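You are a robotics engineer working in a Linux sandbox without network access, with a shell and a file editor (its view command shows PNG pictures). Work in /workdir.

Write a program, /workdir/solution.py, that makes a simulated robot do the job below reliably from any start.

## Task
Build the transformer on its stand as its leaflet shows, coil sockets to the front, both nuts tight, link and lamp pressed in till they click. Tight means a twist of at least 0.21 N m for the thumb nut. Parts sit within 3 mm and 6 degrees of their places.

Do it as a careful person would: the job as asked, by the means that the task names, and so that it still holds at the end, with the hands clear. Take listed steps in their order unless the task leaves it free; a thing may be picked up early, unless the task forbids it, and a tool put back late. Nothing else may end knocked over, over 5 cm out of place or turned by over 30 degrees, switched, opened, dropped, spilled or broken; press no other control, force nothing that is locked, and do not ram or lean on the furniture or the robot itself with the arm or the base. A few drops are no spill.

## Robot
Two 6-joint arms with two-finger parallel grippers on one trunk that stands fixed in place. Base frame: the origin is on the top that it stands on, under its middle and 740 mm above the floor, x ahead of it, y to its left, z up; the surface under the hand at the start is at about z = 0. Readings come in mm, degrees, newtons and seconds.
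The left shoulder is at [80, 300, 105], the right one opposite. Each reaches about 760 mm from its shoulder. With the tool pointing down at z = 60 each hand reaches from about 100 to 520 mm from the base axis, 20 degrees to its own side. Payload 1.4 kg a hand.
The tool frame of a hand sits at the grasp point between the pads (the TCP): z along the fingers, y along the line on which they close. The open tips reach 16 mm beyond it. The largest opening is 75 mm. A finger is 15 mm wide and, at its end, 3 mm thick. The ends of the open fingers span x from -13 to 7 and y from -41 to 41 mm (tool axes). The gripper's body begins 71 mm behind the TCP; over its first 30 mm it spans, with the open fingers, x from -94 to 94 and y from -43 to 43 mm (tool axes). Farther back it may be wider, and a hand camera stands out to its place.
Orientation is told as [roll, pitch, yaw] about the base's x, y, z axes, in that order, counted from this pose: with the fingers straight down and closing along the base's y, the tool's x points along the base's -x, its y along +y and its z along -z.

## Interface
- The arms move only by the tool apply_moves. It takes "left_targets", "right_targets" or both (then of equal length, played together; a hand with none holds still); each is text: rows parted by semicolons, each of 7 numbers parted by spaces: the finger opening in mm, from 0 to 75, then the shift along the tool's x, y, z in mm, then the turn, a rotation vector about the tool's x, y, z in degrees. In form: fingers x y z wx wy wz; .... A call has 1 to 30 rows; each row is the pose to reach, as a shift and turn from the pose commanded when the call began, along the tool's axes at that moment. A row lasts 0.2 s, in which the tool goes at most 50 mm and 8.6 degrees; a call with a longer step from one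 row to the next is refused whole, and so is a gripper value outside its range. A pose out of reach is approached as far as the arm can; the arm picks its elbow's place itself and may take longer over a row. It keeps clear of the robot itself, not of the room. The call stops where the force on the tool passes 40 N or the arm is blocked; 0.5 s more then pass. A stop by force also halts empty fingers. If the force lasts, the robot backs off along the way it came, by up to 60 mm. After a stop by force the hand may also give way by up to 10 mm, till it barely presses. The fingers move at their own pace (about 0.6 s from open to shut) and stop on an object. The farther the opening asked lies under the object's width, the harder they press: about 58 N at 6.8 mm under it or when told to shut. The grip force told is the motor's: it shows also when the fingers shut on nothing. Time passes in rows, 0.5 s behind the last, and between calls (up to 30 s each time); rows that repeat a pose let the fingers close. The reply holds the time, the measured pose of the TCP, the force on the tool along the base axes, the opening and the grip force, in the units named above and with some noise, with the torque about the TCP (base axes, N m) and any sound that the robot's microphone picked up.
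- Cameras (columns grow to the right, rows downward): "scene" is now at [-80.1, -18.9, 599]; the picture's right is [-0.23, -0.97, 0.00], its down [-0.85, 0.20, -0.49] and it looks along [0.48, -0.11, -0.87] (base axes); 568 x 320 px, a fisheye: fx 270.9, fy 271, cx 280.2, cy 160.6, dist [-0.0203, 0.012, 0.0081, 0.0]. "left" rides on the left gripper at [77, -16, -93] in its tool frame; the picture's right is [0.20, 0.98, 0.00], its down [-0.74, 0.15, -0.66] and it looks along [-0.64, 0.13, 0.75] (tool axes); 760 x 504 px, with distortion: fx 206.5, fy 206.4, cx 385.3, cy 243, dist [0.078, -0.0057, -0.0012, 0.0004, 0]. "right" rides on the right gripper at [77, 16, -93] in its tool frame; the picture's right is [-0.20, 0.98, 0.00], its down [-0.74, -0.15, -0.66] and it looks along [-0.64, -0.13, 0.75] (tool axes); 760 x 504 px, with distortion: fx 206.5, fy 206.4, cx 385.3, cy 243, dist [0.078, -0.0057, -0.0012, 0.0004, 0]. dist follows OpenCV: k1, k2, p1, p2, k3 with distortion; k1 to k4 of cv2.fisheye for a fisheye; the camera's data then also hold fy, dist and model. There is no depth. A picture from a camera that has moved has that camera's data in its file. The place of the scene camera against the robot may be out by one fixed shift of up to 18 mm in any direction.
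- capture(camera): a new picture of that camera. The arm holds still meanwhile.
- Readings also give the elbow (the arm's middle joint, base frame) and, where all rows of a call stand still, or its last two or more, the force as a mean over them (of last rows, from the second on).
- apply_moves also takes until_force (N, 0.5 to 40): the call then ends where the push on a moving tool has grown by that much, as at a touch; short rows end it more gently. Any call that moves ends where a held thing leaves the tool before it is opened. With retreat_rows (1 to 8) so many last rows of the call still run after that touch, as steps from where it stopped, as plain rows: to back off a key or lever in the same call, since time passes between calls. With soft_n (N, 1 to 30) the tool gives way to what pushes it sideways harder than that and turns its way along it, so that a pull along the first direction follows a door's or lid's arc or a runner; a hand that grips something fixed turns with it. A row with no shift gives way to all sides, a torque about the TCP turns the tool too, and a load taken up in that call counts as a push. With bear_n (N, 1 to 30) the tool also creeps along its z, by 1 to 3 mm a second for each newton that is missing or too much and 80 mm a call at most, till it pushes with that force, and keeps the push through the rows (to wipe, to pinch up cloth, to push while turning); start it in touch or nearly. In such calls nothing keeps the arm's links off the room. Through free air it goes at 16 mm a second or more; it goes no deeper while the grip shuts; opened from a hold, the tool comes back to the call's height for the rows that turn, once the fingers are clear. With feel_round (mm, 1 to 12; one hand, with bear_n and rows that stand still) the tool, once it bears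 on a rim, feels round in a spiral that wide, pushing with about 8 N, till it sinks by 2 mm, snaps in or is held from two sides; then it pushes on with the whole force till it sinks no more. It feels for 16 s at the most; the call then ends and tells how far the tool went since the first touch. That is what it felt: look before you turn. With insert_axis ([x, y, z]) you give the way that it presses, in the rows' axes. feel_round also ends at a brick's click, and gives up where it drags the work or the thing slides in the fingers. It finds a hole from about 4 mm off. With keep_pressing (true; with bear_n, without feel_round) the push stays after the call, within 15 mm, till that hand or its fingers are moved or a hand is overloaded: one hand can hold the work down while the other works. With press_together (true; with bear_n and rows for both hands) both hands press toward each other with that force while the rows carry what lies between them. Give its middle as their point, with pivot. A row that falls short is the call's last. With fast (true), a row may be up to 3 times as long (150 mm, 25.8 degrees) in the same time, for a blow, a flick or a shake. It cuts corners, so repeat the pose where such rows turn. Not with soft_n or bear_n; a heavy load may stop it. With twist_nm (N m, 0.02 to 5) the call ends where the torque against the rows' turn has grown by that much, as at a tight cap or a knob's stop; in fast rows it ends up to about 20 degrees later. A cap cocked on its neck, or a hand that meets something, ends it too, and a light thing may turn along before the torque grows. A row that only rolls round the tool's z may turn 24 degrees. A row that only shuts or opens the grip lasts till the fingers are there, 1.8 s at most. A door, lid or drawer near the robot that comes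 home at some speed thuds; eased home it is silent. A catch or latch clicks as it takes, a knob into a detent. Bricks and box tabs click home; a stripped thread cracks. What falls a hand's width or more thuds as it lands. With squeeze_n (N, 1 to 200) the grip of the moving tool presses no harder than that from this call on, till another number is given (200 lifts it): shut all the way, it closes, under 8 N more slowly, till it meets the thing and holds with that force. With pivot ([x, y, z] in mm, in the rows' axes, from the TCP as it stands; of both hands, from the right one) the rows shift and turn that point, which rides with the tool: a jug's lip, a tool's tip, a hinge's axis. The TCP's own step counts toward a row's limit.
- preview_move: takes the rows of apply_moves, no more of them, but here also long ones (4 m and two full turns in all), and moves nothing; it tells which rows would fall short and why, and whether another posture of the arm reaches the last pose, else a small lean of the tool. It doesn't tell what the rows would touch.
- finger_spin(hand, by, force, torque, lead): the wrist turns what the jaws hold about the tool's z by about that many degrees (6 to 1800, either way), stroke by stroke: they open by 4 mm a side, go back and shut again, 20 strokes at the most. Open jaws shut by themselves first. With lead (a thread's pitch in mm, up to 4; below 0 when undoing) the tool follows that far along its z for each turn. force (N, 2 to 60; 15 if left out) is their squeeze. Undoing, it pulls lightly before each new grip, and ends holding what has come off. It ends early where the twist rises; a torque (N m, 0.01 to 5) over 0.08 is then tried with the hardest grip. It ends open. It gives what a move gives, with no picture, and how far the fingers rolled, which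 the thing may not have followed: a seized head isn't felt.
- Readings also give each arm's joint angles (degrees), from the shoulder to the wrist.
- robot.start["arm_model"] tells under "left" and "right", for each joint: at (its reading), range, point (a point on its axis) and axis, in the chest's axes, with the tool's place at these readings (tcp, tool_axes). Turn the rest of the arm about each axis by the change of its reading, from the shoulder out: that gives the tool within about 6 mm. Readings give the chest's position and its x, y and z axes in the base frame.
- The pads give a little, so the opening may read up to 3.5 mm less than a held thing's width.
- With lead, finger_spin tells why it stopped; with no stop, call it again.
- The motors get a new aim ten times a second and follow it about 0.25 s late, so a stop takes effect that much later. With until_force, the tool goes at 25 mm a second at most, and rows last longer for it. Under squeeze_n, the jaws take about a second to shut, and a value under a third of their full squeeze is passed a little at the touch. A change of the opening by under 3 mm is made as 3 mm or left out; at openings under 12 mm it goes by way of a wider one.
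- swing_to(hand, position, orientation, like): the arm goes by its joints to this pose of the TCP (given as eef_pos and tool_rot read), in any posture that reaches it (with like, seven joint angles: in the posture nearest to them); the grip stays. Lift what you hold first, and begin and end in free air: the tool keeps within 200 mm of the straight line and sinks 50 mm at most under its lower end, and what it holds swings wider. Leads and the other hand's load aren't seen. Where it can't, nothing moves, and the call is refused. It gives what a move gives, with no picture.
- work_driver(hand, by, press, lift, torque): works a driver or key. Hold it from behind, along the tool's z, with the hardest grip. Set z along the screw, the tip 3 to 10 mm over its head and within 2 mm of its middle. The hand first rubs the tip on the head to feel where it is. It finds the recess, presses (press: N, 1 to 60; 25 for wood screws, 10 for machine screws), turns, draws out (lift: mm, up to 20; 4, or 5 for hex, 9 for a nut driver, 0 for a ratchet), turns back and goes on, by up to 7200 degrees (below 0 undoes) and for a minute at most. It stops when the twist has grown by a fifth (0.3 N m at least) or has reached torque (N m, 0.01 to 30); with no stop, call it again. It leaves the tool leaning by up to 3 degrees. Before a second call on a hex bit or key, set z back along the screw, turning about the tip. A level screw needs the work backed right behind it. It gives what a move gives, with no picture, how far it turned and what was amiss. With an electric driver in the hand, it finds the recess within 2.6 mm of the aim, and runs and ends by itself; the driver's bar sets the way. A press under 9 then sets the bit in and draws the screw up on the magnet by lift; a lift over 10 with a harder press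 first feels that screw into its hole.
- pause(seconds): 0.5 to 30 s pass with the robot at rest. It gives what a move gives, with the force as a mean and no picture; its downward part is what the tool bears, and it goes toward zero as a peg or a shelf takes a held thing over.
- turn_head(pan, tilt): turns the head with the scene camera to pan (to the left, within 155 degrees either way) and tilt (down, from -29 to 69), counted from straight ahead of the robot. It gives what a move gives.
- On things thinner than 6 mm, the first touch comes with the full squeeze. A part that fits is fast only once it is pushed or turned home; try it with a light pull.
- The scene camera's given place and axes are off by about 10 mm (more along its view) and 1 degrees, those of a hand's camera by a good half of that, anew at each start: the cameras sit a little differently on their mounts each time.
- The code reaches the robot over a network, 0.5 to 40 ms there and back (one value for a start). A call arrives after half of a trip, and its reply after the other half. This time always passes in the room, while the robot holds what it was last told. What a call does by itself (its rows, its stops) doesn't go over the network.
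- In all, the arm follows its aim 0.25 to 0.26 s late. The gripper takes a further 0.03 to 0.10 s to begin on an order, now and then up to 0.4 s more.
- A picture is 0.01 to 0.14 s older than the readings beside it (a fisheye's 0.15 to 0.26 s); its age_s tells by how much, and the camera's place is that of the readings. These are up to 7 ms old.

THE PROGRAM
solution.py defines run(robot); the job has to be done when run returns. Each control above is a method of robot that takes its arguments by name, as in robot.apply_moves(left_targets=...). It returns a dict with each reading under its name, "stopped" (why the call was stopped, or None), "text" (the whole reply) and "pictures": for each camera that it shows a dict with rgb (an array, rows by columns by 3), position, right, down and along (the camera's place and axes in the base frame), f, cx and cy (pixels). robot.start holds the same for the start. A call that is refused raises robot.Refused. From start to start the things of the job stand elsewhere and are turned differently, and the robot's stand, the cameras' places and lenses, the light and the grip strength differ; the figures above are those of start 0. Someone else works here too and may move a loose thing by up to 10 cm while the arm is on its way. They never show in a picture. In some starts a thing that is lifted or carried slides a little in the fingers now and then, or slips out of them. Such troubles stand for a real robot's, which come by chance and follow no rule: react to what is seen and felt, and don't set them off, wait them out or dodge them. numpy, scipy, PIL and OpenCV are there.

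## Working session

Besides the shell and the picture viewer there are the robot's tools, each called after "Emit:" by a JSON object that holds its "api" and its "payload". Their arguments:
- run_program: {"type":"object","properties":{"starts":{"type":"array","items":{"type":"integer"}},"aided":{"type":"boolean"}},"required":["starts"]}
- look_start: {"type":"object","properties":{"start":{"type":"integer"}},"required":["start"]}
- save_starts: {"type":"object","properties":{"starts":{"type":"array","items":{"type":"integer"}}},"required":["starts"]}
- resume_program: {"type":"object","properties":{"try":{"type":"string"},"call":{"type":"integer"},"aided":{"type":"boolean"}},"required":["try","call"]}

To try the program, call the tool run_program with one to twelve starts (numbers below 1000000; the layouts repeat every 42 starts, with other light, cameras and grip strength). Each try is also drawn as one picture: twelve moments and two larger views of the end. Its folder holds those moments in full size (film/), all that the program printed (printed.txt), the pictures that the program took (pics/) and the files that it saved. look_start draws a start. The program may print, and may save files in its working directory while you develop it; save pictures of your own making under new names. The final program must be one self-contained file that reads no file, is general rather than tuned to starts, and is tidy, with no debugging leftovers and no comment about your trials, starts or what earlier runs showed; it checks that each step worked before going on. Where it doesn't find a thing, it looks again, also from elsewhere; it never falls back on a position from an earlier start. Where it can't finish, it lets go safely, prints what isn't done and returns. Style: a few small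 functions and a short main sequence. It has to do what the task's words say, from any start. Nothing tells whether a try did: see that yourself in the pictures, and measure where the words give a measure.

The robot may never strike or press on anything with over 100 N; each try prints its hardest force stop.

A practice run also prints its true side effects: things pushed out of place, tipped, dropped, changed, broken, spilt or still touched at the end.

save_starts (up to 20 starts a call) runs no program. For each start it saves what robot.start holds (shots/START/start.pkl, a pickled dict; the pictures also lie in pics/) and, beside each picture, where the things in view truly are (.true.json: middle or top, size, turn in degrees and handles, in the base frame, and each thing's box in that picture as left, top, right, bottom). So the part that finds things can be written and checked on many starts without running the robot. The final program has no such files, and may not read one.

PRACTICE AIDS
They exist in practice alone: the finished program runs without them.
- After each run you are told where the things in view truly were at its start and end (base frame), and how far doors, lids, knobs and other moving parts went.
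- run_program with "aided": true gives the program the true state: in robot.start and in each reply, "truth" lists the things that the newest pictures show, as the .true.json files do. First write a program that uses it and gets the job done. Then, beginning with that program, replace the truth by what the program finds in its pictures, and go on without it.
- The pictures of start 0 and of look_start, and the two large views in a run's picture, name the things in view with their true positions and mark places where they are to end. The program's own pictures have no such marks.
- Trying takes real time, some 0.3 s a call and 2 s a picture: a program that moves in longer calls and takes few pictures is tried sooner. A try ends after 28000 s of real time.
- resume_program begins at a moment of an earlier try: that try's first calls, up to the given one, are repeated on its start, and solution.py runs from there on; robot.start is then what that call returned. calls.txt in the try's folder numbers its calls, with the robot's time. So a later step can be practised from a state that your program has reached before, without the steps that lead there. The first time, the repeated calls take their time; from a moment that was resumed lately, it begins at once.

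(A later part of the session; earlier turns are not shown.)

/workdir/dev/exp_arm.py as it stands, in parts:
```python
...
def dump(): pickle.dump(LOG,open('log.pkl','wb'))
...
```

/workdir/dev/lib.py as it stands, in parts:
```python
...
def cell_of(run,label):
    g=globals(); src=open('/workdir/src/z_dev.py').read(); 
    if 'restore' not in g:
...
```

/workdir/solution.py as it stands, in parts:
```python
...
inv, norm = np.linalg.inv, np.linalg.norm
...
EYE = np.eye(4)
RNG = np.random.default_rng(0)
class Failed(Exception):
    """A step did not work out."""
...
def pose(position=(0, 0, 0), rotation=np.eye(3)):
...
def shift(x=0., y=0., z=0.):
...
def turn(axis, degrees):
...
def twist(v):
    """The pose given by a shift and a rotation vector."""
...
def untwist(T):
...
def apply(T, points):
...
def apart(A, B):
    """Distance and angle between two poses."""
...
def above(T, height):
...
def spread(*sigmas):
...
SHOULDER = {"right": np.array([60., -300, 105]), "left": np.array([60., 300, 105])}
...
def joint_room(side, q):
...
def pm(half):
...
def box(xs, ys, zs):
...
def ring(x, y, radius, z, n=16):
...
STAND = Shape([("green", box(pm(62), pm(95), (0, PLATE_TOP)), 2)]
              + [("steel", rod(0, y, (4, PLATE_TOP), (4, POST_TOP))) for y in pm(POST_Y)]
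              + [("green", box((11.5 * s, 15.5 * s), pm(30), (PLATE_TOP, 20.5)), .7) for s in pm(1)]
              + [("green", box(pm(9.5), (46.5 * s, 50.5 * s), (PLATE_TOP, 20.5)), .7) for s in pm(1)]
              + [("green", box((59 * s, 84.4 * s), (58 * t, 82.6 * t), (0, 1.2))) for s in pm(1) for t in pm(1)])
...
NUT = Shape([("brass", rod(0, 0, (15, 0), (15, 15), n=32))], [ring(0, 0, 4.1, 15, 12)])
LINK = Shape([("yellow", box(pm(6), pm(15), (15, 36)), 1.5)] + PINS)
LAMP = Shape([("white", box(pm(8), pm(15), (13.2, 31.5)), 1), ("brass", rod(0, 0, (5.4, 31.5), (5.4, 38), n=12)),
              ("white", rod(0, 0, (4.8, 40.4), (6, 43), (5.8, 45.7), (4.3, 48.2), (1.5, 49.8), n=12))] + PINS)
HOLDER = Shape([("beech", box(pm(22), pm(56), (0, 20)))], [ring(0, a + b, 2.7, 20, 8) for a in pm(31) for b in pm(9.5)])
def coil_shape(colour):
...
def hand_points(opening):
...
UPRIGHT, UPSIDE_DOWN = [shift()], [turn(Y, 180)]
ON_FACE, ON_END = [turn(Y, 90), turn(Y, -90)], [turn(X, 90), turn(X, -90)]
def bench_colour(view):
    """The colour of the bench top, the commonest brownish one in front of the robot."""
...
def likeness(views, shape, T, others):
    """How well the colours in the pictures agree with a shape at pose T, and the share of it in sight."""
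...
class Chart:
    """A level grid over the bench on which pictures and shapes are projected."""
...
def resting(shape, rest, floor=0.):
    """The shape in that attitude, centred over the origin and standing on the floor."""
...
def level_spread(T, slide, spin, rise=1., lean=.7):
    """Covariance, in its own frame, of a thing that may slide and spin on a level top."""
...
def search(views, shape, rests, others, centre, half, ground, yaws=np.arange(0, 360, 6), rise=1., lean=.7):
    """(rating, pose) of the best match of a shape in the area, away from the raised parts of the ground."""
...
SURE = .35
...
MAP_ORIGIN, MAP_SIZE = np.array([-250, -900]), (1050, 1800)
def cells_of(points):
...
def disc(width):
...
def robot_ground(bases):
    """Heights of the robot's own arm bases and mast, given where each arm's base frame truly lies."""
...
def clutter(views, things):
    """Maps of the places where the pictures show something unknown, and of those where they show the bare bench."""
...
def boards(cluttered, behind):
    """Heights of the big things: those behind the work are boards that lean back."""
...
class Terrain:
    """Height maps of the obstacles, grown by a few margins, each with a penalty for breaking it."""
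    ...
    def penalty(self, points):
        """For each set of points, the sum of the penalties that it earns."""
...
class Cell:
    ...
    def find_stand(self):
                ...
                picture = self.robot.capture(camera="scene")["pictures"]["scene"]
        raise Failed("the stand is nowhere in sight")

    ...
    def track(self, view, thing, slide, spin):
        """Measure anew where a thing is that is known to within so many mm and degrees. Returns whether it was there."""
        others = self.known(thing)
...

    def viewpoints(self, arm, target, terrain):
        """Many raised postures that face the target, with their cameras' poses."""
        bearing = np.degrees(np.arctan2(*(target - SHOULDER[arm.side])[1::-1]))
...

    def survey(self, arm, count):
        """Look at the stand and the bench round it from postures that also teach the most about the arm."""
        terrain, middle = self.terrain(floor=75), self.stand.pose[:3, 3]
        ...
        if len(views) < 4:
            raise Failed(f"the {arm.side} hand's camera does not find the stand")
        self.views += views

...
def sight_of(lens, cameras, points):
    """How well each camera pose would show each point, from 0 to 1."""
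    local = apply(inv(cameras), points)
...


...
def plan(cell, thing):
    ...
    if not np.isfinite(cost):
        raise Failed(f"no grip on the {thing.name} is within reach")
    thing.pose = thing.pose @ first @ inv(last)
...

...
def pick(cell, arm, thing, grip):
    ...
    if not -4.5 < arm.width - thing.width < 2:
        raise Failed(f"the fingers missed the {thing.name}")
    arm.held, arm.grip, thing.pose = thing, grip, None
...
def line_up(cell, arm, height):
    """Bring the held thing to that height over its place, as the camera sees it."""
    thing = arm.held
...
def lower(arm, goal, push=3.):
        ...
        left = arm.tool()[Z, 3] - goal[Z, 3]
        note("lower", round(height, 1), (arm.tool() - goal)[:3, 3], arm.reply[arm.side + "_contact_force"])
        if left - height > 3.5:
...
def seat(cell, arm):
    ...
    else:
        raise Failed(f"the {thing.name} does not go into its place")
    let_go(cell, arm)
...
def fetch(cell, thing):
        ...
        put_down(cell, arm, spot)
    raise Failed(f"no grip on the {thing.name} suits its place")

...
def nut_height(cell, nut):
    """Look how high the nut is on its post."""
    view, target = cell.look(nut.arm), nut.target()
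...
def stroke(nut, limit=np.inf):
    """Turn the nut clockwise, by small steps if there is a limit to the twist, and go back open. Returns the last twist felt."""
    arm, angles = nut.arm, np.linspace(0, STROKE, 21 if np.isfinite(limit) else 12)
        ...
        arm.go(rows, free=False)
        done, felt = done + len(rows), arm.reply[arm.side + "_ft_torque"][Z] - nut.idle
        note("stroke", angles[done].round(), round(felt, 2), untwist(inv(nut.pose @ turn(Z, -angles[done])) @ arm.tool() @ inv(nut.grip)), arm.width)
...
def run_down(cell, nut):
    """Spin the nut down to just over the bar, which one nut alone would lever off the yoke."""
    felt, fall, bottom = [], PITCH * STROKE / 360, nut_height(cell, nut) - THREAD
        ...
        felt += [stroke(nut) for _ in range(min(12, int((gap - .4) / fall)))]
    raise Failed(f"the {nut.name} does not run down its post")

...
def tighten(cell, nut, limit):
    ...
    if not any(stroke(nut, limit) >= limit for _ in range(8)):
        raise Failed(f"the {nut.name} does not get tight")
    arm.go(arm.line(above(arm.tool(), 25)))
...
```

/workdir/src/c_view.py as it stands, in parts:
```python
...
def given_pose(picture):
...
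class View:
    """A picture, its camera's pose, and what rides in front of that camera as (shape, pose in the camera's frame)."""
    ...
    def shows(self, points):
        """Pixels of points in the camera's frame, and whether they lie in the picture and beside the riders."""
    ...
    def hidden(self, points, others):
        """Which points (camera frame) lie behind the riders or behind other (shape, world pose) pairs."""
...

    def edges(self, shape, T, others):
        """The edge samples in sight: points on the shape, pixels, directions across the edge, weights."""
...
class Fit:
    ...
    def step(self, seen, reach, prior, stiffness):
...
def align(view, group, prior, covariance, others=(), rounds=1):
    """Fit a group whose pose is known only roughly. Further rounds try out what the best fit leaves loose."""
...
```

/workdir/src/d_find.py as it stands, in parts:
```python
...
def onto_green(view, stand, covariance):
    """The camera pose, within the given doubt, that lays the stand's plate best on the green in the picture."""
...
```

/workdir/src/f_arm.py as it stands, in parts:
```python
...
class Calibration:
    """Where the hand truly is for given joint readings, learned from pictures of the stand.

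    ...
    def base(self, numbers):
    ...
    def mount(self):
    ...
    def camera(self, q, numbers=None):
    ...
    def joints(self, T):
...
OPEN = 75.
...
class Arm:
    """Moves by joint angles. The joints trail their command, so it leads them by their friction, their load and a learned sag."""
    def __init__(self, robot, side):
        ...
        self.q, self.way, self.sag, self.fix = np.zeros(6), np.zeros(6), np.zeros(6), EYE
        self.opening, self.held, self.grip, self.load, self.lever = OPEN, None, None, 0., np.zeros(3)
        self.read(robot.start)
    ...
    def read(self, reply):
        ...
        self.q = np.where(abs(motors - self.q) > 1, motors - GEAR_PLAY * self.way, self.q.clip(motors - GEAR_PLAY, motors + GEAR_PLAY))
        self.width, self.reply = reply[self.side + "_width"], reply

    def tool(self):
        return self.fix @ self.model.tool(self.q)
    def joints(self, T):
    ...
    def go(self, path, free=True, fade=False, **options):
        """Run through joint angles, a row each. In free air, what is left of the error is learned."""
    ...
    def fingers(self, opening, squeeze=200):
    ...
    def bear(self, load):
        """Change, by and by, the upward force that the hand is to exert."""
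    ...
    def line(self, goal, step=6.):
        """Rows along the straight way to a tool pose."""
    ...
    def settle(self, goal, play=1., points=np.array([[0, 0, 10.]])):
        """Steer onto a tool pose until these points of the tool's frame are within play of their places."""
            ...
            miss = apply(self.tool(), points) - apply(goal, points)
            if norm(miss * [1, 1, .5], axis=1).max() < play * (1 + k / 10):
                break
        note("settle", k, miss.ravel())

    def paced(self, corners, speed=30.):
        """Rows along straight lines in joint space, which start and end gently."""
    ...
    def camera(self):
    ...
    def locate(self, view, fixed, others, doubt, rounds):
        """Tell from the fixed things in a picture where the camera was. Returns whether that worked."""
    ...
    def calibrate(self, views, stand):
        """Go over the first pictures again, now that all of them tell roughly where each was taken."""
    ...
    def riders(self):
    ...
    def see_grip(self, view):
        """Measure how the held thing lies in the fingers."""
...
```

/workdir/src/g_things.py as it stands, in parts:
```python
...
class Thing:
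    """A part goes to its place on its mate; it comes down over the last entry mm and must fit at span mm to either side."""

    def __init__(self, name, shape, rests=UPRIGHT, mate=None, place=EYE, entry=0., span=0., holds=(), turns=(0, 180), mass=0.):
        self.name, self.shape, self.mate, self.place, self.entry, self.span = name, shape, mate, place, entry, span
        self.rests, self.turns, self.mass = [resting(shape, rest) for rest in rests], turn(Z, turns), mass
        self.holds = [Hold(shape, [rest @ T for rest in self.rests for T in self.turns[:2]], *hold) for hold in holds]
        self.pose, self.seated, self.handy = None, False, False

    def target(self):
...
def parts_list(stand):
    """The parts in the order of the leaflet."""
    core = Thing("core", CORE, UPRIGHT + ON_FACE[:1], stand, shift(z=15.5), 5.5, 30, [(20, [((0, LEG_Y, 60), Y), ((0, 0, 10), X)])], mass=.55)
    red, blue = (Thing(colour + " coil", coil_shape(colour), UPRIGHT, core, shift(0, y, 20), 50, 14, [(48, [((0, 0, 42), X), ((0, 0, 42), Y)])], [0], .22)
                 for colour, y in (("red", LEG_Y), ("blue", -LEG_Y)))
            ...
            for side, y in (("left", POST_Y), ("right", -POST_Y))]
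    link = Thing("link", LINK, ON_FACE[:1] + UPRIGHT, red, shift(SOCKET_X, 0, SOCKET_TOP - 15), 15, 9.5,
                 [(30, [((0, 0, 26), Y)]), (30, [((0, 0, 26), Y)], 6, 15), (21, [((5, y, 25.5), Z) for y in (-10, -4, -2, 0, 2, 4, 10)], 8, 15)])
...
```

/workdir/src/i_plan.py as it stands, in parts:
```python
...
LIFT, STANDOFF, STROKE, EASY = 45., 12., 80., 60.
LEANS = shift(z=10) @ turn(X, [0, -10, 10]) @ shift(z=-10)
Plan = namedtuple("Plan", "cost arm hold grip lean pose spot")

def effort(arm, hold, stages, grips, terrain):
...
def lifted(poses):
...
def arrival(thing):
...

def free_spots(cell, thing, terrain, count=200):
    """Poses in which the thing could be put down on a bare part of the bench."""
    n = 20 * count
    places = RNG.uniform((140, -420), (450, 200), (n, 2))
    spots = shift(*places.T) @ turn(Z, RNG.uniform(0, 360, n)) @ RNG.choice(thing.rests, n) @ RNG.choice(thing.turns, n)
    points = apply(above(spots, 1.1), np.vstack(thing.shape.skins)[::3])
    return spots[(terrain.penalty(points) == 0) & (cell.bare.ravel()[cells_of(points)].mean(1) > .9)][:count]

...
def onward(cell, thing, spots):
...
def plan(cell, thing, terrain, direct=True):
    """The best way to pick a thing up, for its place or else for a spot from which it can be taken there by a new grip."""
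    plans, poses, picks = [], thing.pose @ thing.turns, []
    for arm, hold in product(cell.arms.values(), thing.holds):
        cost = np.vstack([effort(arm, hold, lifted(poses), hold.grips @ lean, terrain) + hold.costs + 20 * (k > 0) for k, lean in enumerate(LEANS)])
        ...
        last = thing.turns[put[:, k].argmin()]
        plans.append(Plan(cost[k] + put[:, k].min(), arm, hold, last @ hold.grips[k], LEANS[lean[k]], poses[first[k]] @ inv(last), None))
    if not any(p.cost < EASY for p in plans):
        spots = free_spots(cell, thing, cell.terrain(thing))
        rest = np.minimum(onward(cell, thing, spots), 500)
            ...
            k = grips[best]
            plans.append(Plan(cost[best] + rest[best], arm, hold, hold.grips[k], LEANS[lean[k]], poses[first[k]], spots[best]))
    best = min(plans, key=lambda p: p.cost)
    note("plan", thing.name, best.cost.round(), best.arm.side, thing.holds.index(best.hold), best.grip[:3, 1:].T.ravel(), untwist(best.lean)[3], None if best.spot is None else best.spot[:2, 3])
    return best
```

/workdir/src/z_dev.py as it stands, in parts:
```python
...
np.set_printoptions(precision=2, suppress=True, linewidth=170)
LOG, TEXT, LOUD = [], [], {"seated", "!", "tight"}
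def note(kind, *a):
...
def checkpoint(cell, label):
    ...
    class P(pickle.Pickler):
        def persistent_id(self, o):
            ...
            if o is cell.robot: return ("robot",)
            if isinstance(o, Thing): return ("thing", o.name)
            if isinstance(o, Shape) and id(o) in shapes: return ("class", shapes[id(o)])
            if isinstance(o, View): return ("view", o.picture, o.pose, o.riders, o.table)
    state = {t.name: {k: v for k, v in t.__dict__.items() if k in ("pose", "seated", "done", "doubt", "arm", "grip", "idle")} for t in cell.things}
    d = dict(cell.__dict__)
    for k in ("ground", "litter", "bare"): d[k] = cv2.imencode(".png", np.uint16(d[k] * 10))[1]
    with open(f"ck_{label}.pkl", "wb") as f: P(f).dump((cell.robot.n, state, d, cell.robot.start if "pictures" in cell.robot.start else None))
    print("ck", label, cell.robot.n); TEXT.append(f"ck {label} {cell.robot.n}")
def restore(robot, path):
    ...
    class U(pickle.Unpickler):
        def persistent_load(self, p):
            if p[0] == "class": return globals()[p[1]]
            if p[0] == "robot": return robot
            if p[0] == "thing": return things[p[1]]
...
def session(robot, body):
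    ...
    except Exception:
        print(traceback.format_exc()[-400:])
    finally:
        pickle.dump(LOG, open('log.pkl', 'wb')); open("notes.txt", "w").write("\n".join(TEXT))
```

```bash
cd /workdir; python - <<'E'
def sub(p,a,b):
    s=open(p).read(); assert a in s,(p,a); open(p,'w').write(s.replace(a,b))
f='src/f_arm.py'
sub(f,"self.opening, self.held, self.grip, self.load, self.lever = OPEN, None, None, 0., np.zeros(3)",
      "self.opening, self.held, self.grip, self.plan = OPEN, None, None, None\n        self.load, self.lever, self.clicked = 0., np.zeros(3), False")
sub(f,"""reply[self.side + "_width"], reply
""","""reply[self.side + "_width"], reply
        self.clicked = self.clicked or "click" in reply.get("text", "").partition("heard")[2]
""")
sub(f,"""            if norm(miss * [1, 1, .5], axis=1).max() < play * (1 + k / 10):
                break
""","""            if norm(miss * [1, 1, .5], axis=1).max() < play * (1 + k / 10):
                break
            if k and norm(miss, axis=1).max() > 6:
                raise Failed(f"something is in the {self.side} hand's way")
""")
sub(f,"""    def paced(self""","""    def rise(self, height):
        \"\"\"Go straight up, as far as the joints let it.\"\"\"
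        path = self.line(above(self.tool(), height), 8)
        path = path[np.cumprod(joint_room(self.side, path) > min(1.5, joint_room(self.side, self.aim) - .1)) > 0]
        if len(path):
            self.go(path)

    def holds(self):
        return -4.5 < self.width - self.plan.hold.width < 3

    def paced(self""")
g='src/g_things.py'
sub(g,"self.rests, self.turns, self.mass = [resting(shape, rest) for rest in rests], turn(Z, turns), mass","self.rests, self.turns, self.mass = [above(resting(shape, rest), rest[Z, 3]) for rest in rests], turn(Z, turns), mass")
sub(g,"self.pose, self.seated, self.handy = None, False, False","self.pose, self.last_seen, self.seated = None, None, False")
sub(g,"ON_FACE[:1] + UPRIGHT","ON_FACE[:1] + [shift(z=5.5)]")
sub(g,"coil_shape(colour), UPRIGHT,","coil_shape(colour), UPRIGHT + ON_END + ON_FACE[:1] + UPSIDE_DOWN,")
sub(g,'''    """A part goes to its place on its mate; it comes down over the last entry mm and must fit at span mm to either side."""
''','''    """A part goes to its place on its mate; it comes down over the last entry mm and must fit at span mm to either side.

    Its rests are the attitudes in which it can be found, the usual one first. It looks the same after each of its turns.
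    """
''')
i='src/i_plan.py'
sub(i,'"cost arm hold grip lean pose spot"','"cost arm hold grip lean pose direct"')
sub(i,"poses[first[k]] @ inv(last), None))","poses[first[k]] @ inv(last), True))")
sub(i,"poses[first[k]], spots[best]))","poses[first[k]], False))")
sub(i,"None if best.spot is None else best.spot[:2, 3])","best.direct)")
sub(i,"def free_spots(cell, thing, terrain, count=200):","def free_spots(cell, thing, count=200):")
sub(i,"    n = 20 * count\n","    n, rests = 20 * count, thing.rests[:1] if abs(thing.last_seen[Z, :3] @ thing.rests[0][Z, :3]) > .9 > -thing.last_seen[Z, Z] else thing.rests\n")
sub(i,"RNG.choice(thing.rests, n)","RNG.choice(rests, n)")
sub(i,"    return spots[(terrain.penalty(points) == 0) & (cell.bare.ravel()[cells_of(points)].mean(1) > .9)][:count]",
      "    bare = cell.bare.ravel()[cells_of(points)].mean(1) > .9\n    return spots[bare & (cell.terrain(thing).penalty(points) == 0) & (points[..., Z].min(1) < 5)][:count]")
sub(i,"free_spots(cell, thing, cell.terrain(thing))","free_spots(cell, thing)")
sub(i,"    plans, poses, picks = [], thing.pose @ thing.turns, []\n","    plans, picks, poses, thing.last_seen = [], [], thing.pose @ thing.turns, thing.pose\n")
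E
cat > src/h_cell.py <<'E'


# ---------------------------------------------------------------- the bench and what is known about it

class Cell:
    """What is known about the bench, and the arms that work on it."""

    def __init__(self, robot):
        self.robot, self.stand, self.holder = robot, Thing("stand", STAND), Thing("holder", HOLDER)
        self.parts = parts_list(self.stand)
        self.things = [self.stand, self.holder] + self.parts
        self.arms = {side: Arm(robot, side) for side in ("right", "left")}
        self.ground, self.bench = robot_ground(dict.fromkeys(self.arms, EYE)), {}
        self.litter = self.bare = np.zeros(MAP_SIZE, np.uint8)

    def find_stand(self):
        picture = self.robot.start["pictures"]["scene"]
        for pan in (-15, -45, 20, None):
            view = View(picture, given_pose(picture))
            view.table = bench_colour(view)
            rating, T = search([view], STAND, UPRIGHT, [], np.array([330, 0]), (200, 500), self.ground, np.arange(-45, 46, 5), 8)
            if rating > .2:
                self.stand.pose, self.stand.seated = shift(*T[:2, 3]) @ turn(Z, untwist(T)[5]), True
                self.ground = np.maximum(self.ground, boards(self.litter + 1, T[X, 3] + 170) - 40)
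                return
            if pan is not None:
                self.robot.turn_head(pan=pan, tilt=58)
                picture = self.robot.capture(camera="scene")["pictures"]["scene"]
        raise Failed("the stand is nowhere in sight")

    def known(self, *left_out, seated=(True, False)):
        return [(t.shape, t.pose) for t in self.things if t.pose is not None and t not in left_out and t.seated in seated]

    def terrain(self, *left_out, floor=0, turn_of=None):
        """The obstacles as they are, or as they will be when a certain part has its turn."""
        due = [t for t in self.parts[:self.parts.index(turn_of)] if not t.seated] if turn_of else []
        return Terrain(np.maximum(self.ground, floor), self.known(*left_out, *due) + [(t.shape, t.target()) for t in due], self.litter)

    def look(self, arm, rounds=1):
        """A picture from the hand, which also tells where the hand is and how it holds what it holds."""
        view = arm.capture()
        view.table = self.bench[arm.side] = self.bench[arm.side] if arm.side in self.bench else bench_colour(view)
        if arm.held:
            arm.see_grip(view)
        doubt = arm.model.doubt(arm.q) * (6 if arm.held else 2 * rounds)
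        if len(arm.model.sightings) < 2:
            view.pose, doubt = onto_green(view, self.stand.pose, doubt / 3), doubt / 12
        view.located = arm.locate(view, self.known(seated=[True]), self.known(seated=[False]), doubt, rounds)
        if not view.located:
            view.pose = arm.camera()
        note("look", arm, view)
        return view

    def track(self, view, thing, slide):
        """Measure anew where a thing is that is known to within so many mm and degrees. Returns whether it was there."""
        others, shape = self.known(thing), thing.shape
        fit = align(view, [(shape, EYE)], thing.pose, level_spread(thing.pose, slide, slide, slide / 3, 25 / shape.reach), others)
        alike = likeness([view], shape, fit.pose, others)[0]
        note("track", thing.name, round(fit.share, 2), round(fit.support), round(alike, 2), untwist(inv(thing.pose) @ fit.pose))
        if fit.share > .35 and alike > .1:
            thing.pose = fit.pose
        return thing.pose is fit.pose

    def check(self, arm, thing, slide):
        """Look at a thing that should be near the hand, and give it up as lost if it isn't."""
        if not self.track(self.look(arm), thing, slide):
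            thing.last_seen, thing.pose = thing.pose, None
            raise Failed(f"the {thing.name} is not where it was")

    def viewpoints(self, arm, target, terrain, lowest=150):
        """Many raised postures that face the target, with their cameras' poses."""
        bearing = np.degrees(np.arctan2(*(target - SHOULDER[arm.side])[1::-1]))
        q = RNG.uniform([bearing - 50, -45, 35, -40, -30, -105], [bearing + 50, 45, 130, 10, 30, 105], (6000, 6))
        q[:, 3] += 180 - q[:, 1] - q[:, 2]
        tools = arm.model.tool(q)
        keep = np.flatnonzero((joint_room(arm.side, q) > 6) & (abs(tools[:, Z, 3] - lowest - 55) < 55) & (tools[:, X, 3] > 110))[:500]
        keep = keep[terrain.penalty(apply(above(tools[keep], -15), hand_points(OPEN)[::4])) == 0]
        return q[keep], tools[keep] @ arm.model.mount()

    def sight(self, arm, cameras, points, near=300):
        """How well each camera pose would show each point, from 0 to 1."""
        local = apply(inv(cameras), points)
        shown = View(self.robot.start["pictures"][arm.side], EYE, arm.riders()).shows(local)[1]
        return shown * np.minimum(1, near ** 2 * cameras[:, None, Z, 3] / norm(local, axis=-1) ** 3)

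    def area(self):
        return self.stand.pose[:3, 3] - [30, 0, 0], (290, 400)

    def survey(self, arm, count):
        """Look at the stand and the bench round it from postures that also teach the most about the arm."""
        terrain = self.terrain(floor=90)
        q, cameras = self.viewpoints(arm, self.stand.pose[:3, 3], terrain)
        cells = Chart(*self.area(), 30, 0).points.reshape(-1, 3)
        stand, bench = (self.sight(arm, cameras, points) for points in (apply(self.stand.pose, STAND.corners), cells))
        stand = stand.mean(1) ** .5 * (stand > 0).mean(1) ** 3
        unseen, views = np.ones(len(cells)), []
        while len(views) < count + 6 and sum(view.located for view in views) < count:
            lesson = np.linalg.slogdet(arm.model.doubt(q) / Calibration.NOISE.diagonal())[1] if views else 30
            gain = (lesson + 4) * stand + 50 * (bench * unseen).mean(1) * bool(views) - abs(q - arm.q).max(1) / 60
            best = gain.argmax()
            self.move(arm, q[best], terrain)
            views.append(self.look(arm, 3))
            unseen, stand[best] = unseen * (1 - .8 * bench[best]), 0
        views = arm.calibrate(views, self.stand.pose)
        if len(views) < 4:
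            arm.model = Calibration(arm.side, arm.model.given_mount)
            raise Failed(f"the {arm.side} hand's camera does not find the stand")
        return views

    def peek(self, points, weights):
        """A picture from the posture, of either arm, that shows the weighted points best."""
        terrain, options = self.terrain(floor=75), []
        for arm in self.arms.values():
            q, cameras = self.viewpoints(arm, weights @ points / weights.sum(), terrain, 110)
            gain = self.sight(arm, cameras, points, 150) @ weights * RNG.uniform(.6, 1, len(q))
            options += [(gain.max(), arm, q[gain.argmax()])] if len(q) else []
        _, arm, q = max(options, key=lambda option: option[0])
        self.move(arm, q, terrain)
        return self.look(arm)

    def find(self, thing, rests, views, centre, half, tries=8):
        """Search the pictures for a thing, and take more of them while it isn't clearly seen. Returns whether it was found."""
        cells, examined = Chart(centre, half, 25, 0).points.reshape(-1, 3), []
        cells = cells[(self.ground.ravel()[cells_of(cells)] == 0) & (cells[:, X] > 30)]
        for attempt in range(tries):
            rating, T = search(views, thing.shape, rests, self.known(), centre, half, self.ground) if views else (0, None)
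            looks = 0 if T is None else sum(norm(T[:3, 3] - place) < 30 for place in examined)
            note("find", thing.name, round(rating, 2), None if T is None else T[:3, 3], looks)
            if rating > SURE - .08 * min(looks, 2):
                thing.pose = T
                return True
            if rating > .1 and looks < 2:
                examined.append(T[:3, 3])
                views.append(self.peek(apply(T, thing.shape.corners), np.ones(len(thing.shape.corners))))
            else:
                unseen = np.prod([1 - .8 * view.clearness(cells, self.known()) for view in views] + [np.ones(len(cells))], 0)
                views.append(self.peek(cells, unseen ** 2))
        return False

    def find_again(self, thing):
        views = []
        if not any(self.find(thing, thing.rests, views, *area) for area in ((thing.last_seen[:3, 3], 140, 4), self.area())):
            raise Failed(f"the {thing.name} is nowhere in sight")

    def map_ground(self, views):
        bases = {"left": EYE, "right": EYE, **{side: arm.model.base(arm.model.numbers) for side, arm in self.arms.items()}}
        cluttered, self.bare = clutter(views, self.known())
        self.ground = np.maximum(robot_ground(bases), boards(cluttered, self.stand.pose[X, 3] + 150))
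        self.litter = cv2.dilate(cv2.morphologyEx(cluttered, cv2.MORPH_OPEN, disc(8)), disc(6))

    def park(self, arm, terrain):
        goal = np.array([60. if arm.side == "left" else -60, -10, 85, 78, 0, 0])
        if abs(arm.q - goal).max() > 5:
            arm.travel(goal, terrain)

    def move(self, arm, q, terrain):
        for other in self.arms.values():
            if other is not arm:
                self.park(other, terrain)
        arm.travel(q, terrain)

    def travel(self, arm, tool):
        self.move(arm, arm.model.joints(tool), self.terrain())
E
python - <<'E'
def sub(p,a,b):
    s=open(p).read(); assert a in s,(p,a); open(p,'w').write(s.replace(a,b))
sub('/workdir/src/c_view.py','''    def edges(self''','''    def clearness(self, points, others):
        """How well the picture shows points on the bench, from 0 to 1."""
        local = apply(inv(self.pose), points)
        return (self.shows(local)[1] & ~self.hidden(local, others)) * np.minimum(1, 200 ** 2 * self.pose[Z, 3] / norm(local, axis=1) ** 3)

    def edges(self''')
E
cat > src/j_skills.py <<'E'


# ---------------------------------------------------------------- picking and placing

def pick(cell, thing, direct):
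    """Take a thing up, finding it anew if it was lost. Returns the arm that holds it."""
    if thing.pose is None:
        cell.find_again(thing)
    way = plan(cell, thing, cell.terrain(thing), direct)
    if not np.isfinite(way.cost):
        thing.pose = None
        raise Failed(f"no grip on the {thing.name} is within reach")
    arm, tool = way.arm, way.grip @ way.lean
    arm.plan, arm.opening, thing.pose = way, way.hold.opening, way.pose
    cell.travel(arm, above(thing.pose @ tool, LIFT))
    cell.check(arm, thing, 3)
    arm.settle(above(thing.pose @ tool, 24), 2)
    cell.check(arm, thing, 1.5)
    arm.settle(above(thing.pose @ tool, 1.5))
    arm.settle(thing.pose @ tool, .8)
    arm.grip = inv(thing.pose) @ arm.tool() @ inv(way.lean)
    arm.fingers(0)
    note("width", arm.width)
    if not arm.holds():
        raise Failed(f"the fingers missed the {thing.name}")
    arm.held, thing.pose = thing, None
    arm.load, arm.lever = 9.81 * thing.mass, apply(inv(arm.grip), thing.shape.middle[None])[0]
    arm.rise(max(LIFT, thing.entry + 6))
    cell.look(arm)
    return arm


def line_up(cell, arm, height):
    """Bring the held thing to that height over its place, as the camera sees it."""
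    thing = arm.held
    for k in range(4):
        view = cell.look(arm)
        if thing.mate is not cell.stand and cell.track(view, thing.mate, .5):
            thing.mate.pose = levelled(thing.mate)
        goal, ends = above(thing.target(), height) @ arm.grip, apply(inv(arm.grip), box([0], pm(thing.span), [0]))
        miss = apply(arm.tool(), ends) - apply(goal, ends)
        note("miss", miss.ravel())
        if k and norm(miss * [1, 1, .5], axis=1).max() < .5:
            return
        arm.settle(goal, .4 if k else 1.5, ends)
        if k and norm(miss, axis=1).max() < 3:
            return


def levelled(thing):
    """A seated thing's pose without the errors in height and tilt, which its support rules out."""
    return thing.target() @ twist(untwist(inv(thing.target()) @ thing.pose) * [1, 1, 0, 0, 0, 1])


def lower(arm, goal, rest=0., widest=5):
    """Go down till rest mm over the goal, circling with a light push wherever it sticks. Returns whether it got there."""
    radius, aim = 0, arm.tool()[Z, 3] - goal[Z, 3]
    while True:
        left = arm.tool()[Z, 3] - goal[Z, 3]
        note("lower", round(aim, 1), radius, (arm.tool() - goal)[:3, 3])
        if left < rest + 2.2 and aim < rest - 1:
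            return True
        if left - aim < 3.5:
            aim = max(aim - 6, left - 6.5, rest - 2)
            arm.go(arm.line(above(goal, aim), 3), free=False)
        elif radius < widest:
            radius, aim = radius + 1, left - 3
            arm.go(arm.joints(pose(ring(0, 0, radius + .5, aim, 8)) @ goal), free=False)
        else:
            return False


def let_go(arm):
    arm.aim, arm.way = arm.q, np.zeros(6)
    arm.bear(0.)
    arm.held.pose, arm.held = arm.tool() @ inv(arm.grip), None
    arm.fingers(arm.plan.hold.opening)


def put_down(cell, arm, useful=True):
    """Put the held thing on a free spot, if possible on one from which it is easy to take to its place."""
    thing, terrain = arm.held, cell.terrain()
    spots = free_spots(cell, thing, 400)
    cost = effort(arm, arm.plan.hold, lifted(above(spots, 2.5)), arm.grip[None], terrain)[:, 0]
    if not np.isfinite(cost).any():
        raise Failed(f"there is no room to put the {thing.name} down")
    spot = spots[(cost + np.minimum(onward(cell, thing, spots), 500)).argmin()]
    cell.travel(arm, above(spot, LIFT) @ arm.grip)
    cell.look(arm)
    arm.settle(above(spot, 8) @ arm.grip, 2)
    lower(arm, spot @ arm.grip, widest=0)
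    let_go(arm)
    arm.rise(28)
    cell.check(arm, thing, 3)


def suits(cell, arm):
    """Whether the grip, as it has turned out, lets the held thing go to its place."""
    cost = effort(arm, arm.plan.hold, above(arrival(arm.held), 1), arm.grip[None], cell.terrain())[:, 0]
    note("suits", cost.min())
    arm.grip = arm.held.turns[cost.argmin()] @ arm.grip
    return np.isfinite(cost.min())


def insert(cell, arm, rest=0.):
    """Carry the held thing to its place and lower it till rest mm over it."""
    thing = arm.held
    cell.travel(arm, above(thing.target(), thing.entry + STANDOFF) @ arm.grip)
    for attempt in range(5):
        line_up(cell, arm, thing.entry + 3)
        goal = thing.target() @ arm.grip
        if lower(arm, goal, rest) and (thing.entry or attempt > 2 or norm((arm.tool() - goal)[:2, 3]) < .9):
            note("inserted", thing.name, attempt)
            return
        arm.go(arm.line(above(goal, thing.entry + 5)))
    raise Failed(f"the {thing.name} does not go into its place")


def leave_seated(cell, arm):
    """Let go, back off and see that the thing sits where it belongs."""
    thing = arm.held
    let_go(arm)
    arm.rise(28)
    cell.check(arm, thing, 2)
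    off = untwist(inv(thing.target()) @ thing.pose)
    note("seated", thing.name, off)
    if norm(off[:2]) > 1.9 or abs(off[Z]) > 2.5 or norm(off[3:]) > 3.5:
        raise Failed(f"the {thing.name} does not sit right")
    thing.pose, thing.seated = levelled(thing), True


def set_in(cell, arm):
    insert(cell, arm)
    leave_seated(cell, arm)


def plug_in(cell, arm):
    plug, arm.clicked = arm.held, False
    insert(cell, arm, plug.entry - 6)
    checkpoint(cell, plug.name + "in")
    arm.lever = apply(inv(arm.grip), np.array([[0, 0, plug.entry]]))[0]
    arm.go(arm.line(plug.target() @ arm.grip, 3), free=False)
    for force in range(0, 34, 3):
        arm.bear(-force)
        note("!", force, untwist(inv(plug.target()) @ arm.tool() @ inv(arm.grip)), arm.reply[arm.side + "_contact_force"])
        if arm.clicked:
            break
    leave_seated(cell, arm)
E
cat > src/k_nuts.py <<'E'


# ---------------------------------------------------------------- the nuts

PITCH, THREAD = 1.25, 8.


def nut_height(cell, nut):
    """Look how high the nut is on its post."""
    view = cell.look(nut.arm)
    fit = align(view, [(NUT, EYE)], nut.pose, spread(.2, .2, 2, .1, .1, .1), cell.known(nut))
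    note("gap", round(fit.share, 2), round(fit.pose[Z, 3] - nut.target()[Z, 3], 2))
    if fit.share < .38:
        raise Failed(f"the {nut.name} is not to be seen on its post")
    return fit.pose[Z, 3]


def put_on_post(cell, arm):
    """Leave the nut on its post, where it sinks to the start of the thread."""
    nut = arm.held
    insert(cell, arm, THREAD)
    let_go(arm)
    nut.arm, nut.grip, nut.opening, nut.idle = arm, above(arm.grip, 1), arm.opening, 0.
    nut.pose = above(nut.target(), THREAD)
    arm.settle(nut.pose @ nut.grip)
    nut.bottom, nut.seated = nut_height(cell, nut) - THREAD, True


def reach_nut(cell, nut):
    arm, tool = nut.arm, nut.pose @ nut.grip
    if max(apart(arm.tool(), tool)) > 4:
        arm.opening = nut.opening
        cell.travel(arm, above(tool, 20))
        cell.look(arm)
        arm.settle(above(tool, 14), 2)
    arm.settle(tool)


def stroke(nut, limit=None):
    """Turn the nut clockwise, by small steps if there is a limit to the twist, and go back open. Returns the last twist felt."""
    arm, angle = nut.arm, 0

    def roll(goal):
        angles = np.linspace(angle, goal, int(abs(goal - angle) / 7.5) + 2)[1:]
        arm.go(arm.joints(nut.pose @ turn(Z, -angles) @ nut.grip), free=goal == 0)
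        return goal
    arm.fingers(0, 200 if limit else 25)
    for goal in np.linspace(0, STROKE, 21 if limit else 2)[1:]:
        angle, felt = roll(goal), arm.reply[arm.side + "_ft_torque"][Z] - nut.idle
        note("stroke", angle, round(felt, 2), untwist(inv(nut.pose @ turn(Z, -angle)) @ arm.tool() @ inv(nut.grip)), arm.width)
        if limit and felt > limit:
            break
    nut.pose = above(nut.pose, -PITCH * angle / 360)
    arm.fingers(nut.opening)
    roll(0)
    return felt


def run_down(cell, nut):
    """Spin the nut down to just over the bar, which one nut alone would lever off the yoke."""
    felt, fall = [], PITCH * STROKE / 360
    reach_nut(cell, nut)
    for _ in range(8):
        gap = nut_height(cell, nut) - nut.bottom
        nut.pose = above(nut.target(), gap)
        if gap < .4 + fall:
            nut.idle = np.median(felt or [.1])
            return nut.arm.rise(20)
        felt += [stroke(nut) for _ in range(min(12, int((gap - .4) / fall)))]
    raise Failed(f"the {nut.name} does not run down its post")


def tighten(cell, nut, limit):
    """Turn the nut till it takes that twist. Returns the degrees that it gave."""
    before = nut.pose[Z, 3]
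    reach_nut(cell, nut)
    if not any(stroke(nut, limit) > limit for _ in range(8)):
        raise Failed(f"the {nut.name} does not get tight")
    nut.arm.rise(20)
    note("tight", nut.name, limit, round((before - nut.pose[Z, 3]) * 288))
    return (before - nut.pose[Z, 3]) * 360 / PITCH
E
cat > src/m_main.py <<'E'


# ---------------------------------------------------------------- the job

def recover(cell):
    """After a mishap: note what was dropped, free the fingers of whatever isn't carried, and go up."""
    for arm in cell.arms.values():
        if arm.held and not arm.holds():
            arm.held.last_seen, arm.held = arm.tool() @ inv(arm.grip), None
        arm.aim, arm.way, arm.sag, arm.load = arm.q, np.zeros(6), np.zeros(6), 9.81 * arm.held.mass if arm.held else 0.
        if not arm.held and arm.opening == 0:
            arm.bear(0.)
            arm.fingers(min(OPEN, max(arm.width + 8, arm.plan.hold.opening)))
        if arm.tool()[Z, 3] < 150:
            arm.rise(max(30, arm.held.entry + 6 if arm.held else 0))


def persist(step, cell, *details, tries=6):
    """Carry out a step, and take it up again after each mishap."""
    for attempt in range(tries):
        try:
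            if attempt:
                recover(cell)
            return step(cell, *details)
        except (Failed, cell.robot.Refused) as mishap:
            print(f"Mishap: {mishap}.")
            note("mishap", str(mishap)); checkpoint(cell, "mishap")
    raise Failed(f"gave up after {tries} tries")


def get_bearings(cell):
    """Find the stand, calibrate each arm that can work at it, find the parts and map the bench."""
    cell.find_stand()
    views = []
    for side, arm in list(cell.arms.items()):
        if norm((cell.stand.pose[:3, 3] - SHOULDER[side])[:2]) < 590:
            views += persist(Cell.survey, cell, arm, 7, tries=3)
        else:
            cell.park(cell.arms.pop(side), cell.terrain(floor=75))
    cell.map_ground(views)
    cell.find(cell.holder, cell.holder.rests, views, *cell.area(), 3)
    for part in cell.parts:
        part.last_seen = cell.stand.pose
        cell.find(part, part.rests[:2 if part.shape is LINK else 1], views, *cell.area())
    cell.map_ground(views)


def carrier(cell, thing, direct):
    return next((arm for arm in cell.arms.values() if arm.held is thing), None) or pick(cell, thing, direct)


def bring_within_reach(cell, thing):
    """Move a part now if the transformer is going to be in the way of picking it up."""
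    if thing.pose is not None:
        later = plan(cell, thing, cell.terrain(thing, turn_of=thing)).cost
        if later < 80 or plan(cell, thing, cell.terrain(thing), False).cost > later - 15:
            return
    put_down(cell, carrier(cell, thing, False))


def install(cell, thing):
    """Take a part to its place, by way of a free spot if it needs a new grip."""
    for _ in range(4):
        arm = carrier(cell, thing, True)
        if arm.plan.direct and suits(cell, arm):
            return {NUT: put_on_post, LINK: plug_in, LAMP: plug_in}.get(thing.shape, set_in)(cell, arm)
        put_down(cell, arm)
    raise Failed(f"no grip on the {thing.name} suits its place")
E
cat > dev/x1.py <<'E'
def report(cell):
    tr = [truth_pose(x) for x in cell.robot.start.get("truth", []) + cell.robot.seen]; S = cell.stand.pose
    ys = np.array([-70, -120, -170, -270]); W = S @ inv(shift(335.5 if S[0, 3] > 305 else 285.5, ys[abs(ys - S[1, 3]).argmin()]))
    out = []
    for t in cell.things[1:]:
        d = [norm((apply(W @ p[1], t.shape.middle[None]) - apply(t.pose, t.shape.middle[None]))) for p in tr if p and p[0] in t.name.split() and t.pose is not None]
        f = [l for l in LOG if l[0] == "find" and l[1] == t.name]
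        out.append(f"{t.name.split()[0]} {f[-1][2]}x{len(f)}" + (" BAD" if not d or min(d) > 4 else ""))
    print(", ".join(out))
def body(robot, cell):
    if not cell:
        robot.seen = []; cap = robot._r.capture
        def capture(**k):
            robot.n += 1; r = cap(**k); robot.seen += r.get("truth", []); return r
        robot.capture = capture
        cell = Cell(robot); CELL.append(cell); get_bearings(cell); report(cell); checkpoint(cell, "survey")
    if not cell.parts[0].seated:
        for thing in cell.parts[4:5] + cell.parts[7:]: persist(bring_within_reach, cell, thing)
    for thing in cell.parts:
        if thing.name == "link" and not hasattr(cell, "tight"):
            a, b = cell.parts[5:7]
            for n, lim in ((b, .12), (a, .12), (b, .35), (a, .35), (b, .35)): persist(tighten, cell, n, lim)
            cell.tight = 1; checkpoint(cell, "tight")
        if thing.seated: continue
        persist(install, cell, thing, tries=4)
        if thing.shape is NUT: persist(run_down, cell, thing)
        checkpoint(cell, thing.name.split()[0])
    for arm in cell.arms.values(): cell.park(arm, cell.terrain())
    print("DONE")
def run(robot): session(robot, body)
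E
python - <<'E'
def sub(p,a,b):
    s=open(p).read(); assert a in s,(p,a); open(p,'w').write(s.replace(a,b))
z='/workdir/src/z_dev.py'
sub(z,'if k in ("pose", "seated", "done", "doubt", "arm", "grip", "idle")','if k in ("pose", "seated", "last_seen", "arm", "grip", "idle", "opening", "bottom")')
sub(z,'''    with open(f"ck_{label}.pkl", "wb") as f''','''    if label == "mishap": label += str(cell.robot.n)
    with open(f"ck_{label}.pkl", "wb") as f''')
sub(z,'''    print("ck", label, cell.robot.n); TEXT''','''    TEXT''')
sub(z,'LOG, TEXT, LOUD = [], [], {"seated", "!", "tight"}','LOG, TEXT, LOUD = [], [], {"!", "tight"}')
sub(z,'''            if isinstance(o, Thing)''','''            if isinstance(o, Plan): return ("plan", o._asdict())
            if isinstance(o, Thing)''')
sub(z,'''            if p[0] == "robot"''','''            if p[0] == "plan": return Plan(**p[1])
            if p[0] == "robot"''')
sub(z,'''            if isinstance(o, Plan): return ("plan", o._asdict())
''','''            if isinstance(o, Plan): return ("plan", {**o._asdict(), "arm": None})
''')
sub(z,'''        pickle.dump(LOG''','''        print(" ".join(f"{l[1].split()[0]}{l[2][:3].round(1)}".replace("  ", " ") for l in LOG if l[0] == "seated"), [l[2] for l in LOG if l[0] == "inserted"])
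        pickle.dump(LOG''')
sub(z,"traceback.format_exc()[-400:]","traceback.format_exc()[-260:]")
E
dev/mk.sh dev/x1.py; python -m pyflakes solution.py 2>/dev/null | head; wc -l solution.py; cat dev/fake.py | head -30
```

```text
1640 solution.py
import sys,pickle
exec(compile(open('/workdir/solution.py').read(),'/workdir/solution.py','exec'))
class Fake:
    def __init__(s,n): s.start=pickle.load(open(f'/workdir/shots/{n}/start.pkl','rb')); s.start['text']=''; s.start['stopped']=None
    def apply_moves(s,**k): print(len(list(k.values())[0].split(';')),end=' '); return s.start
    def capture(s,camera): return s.start
    def pause(s,**k): return s.start
run(Fake(int(sys.argv[1])))
```

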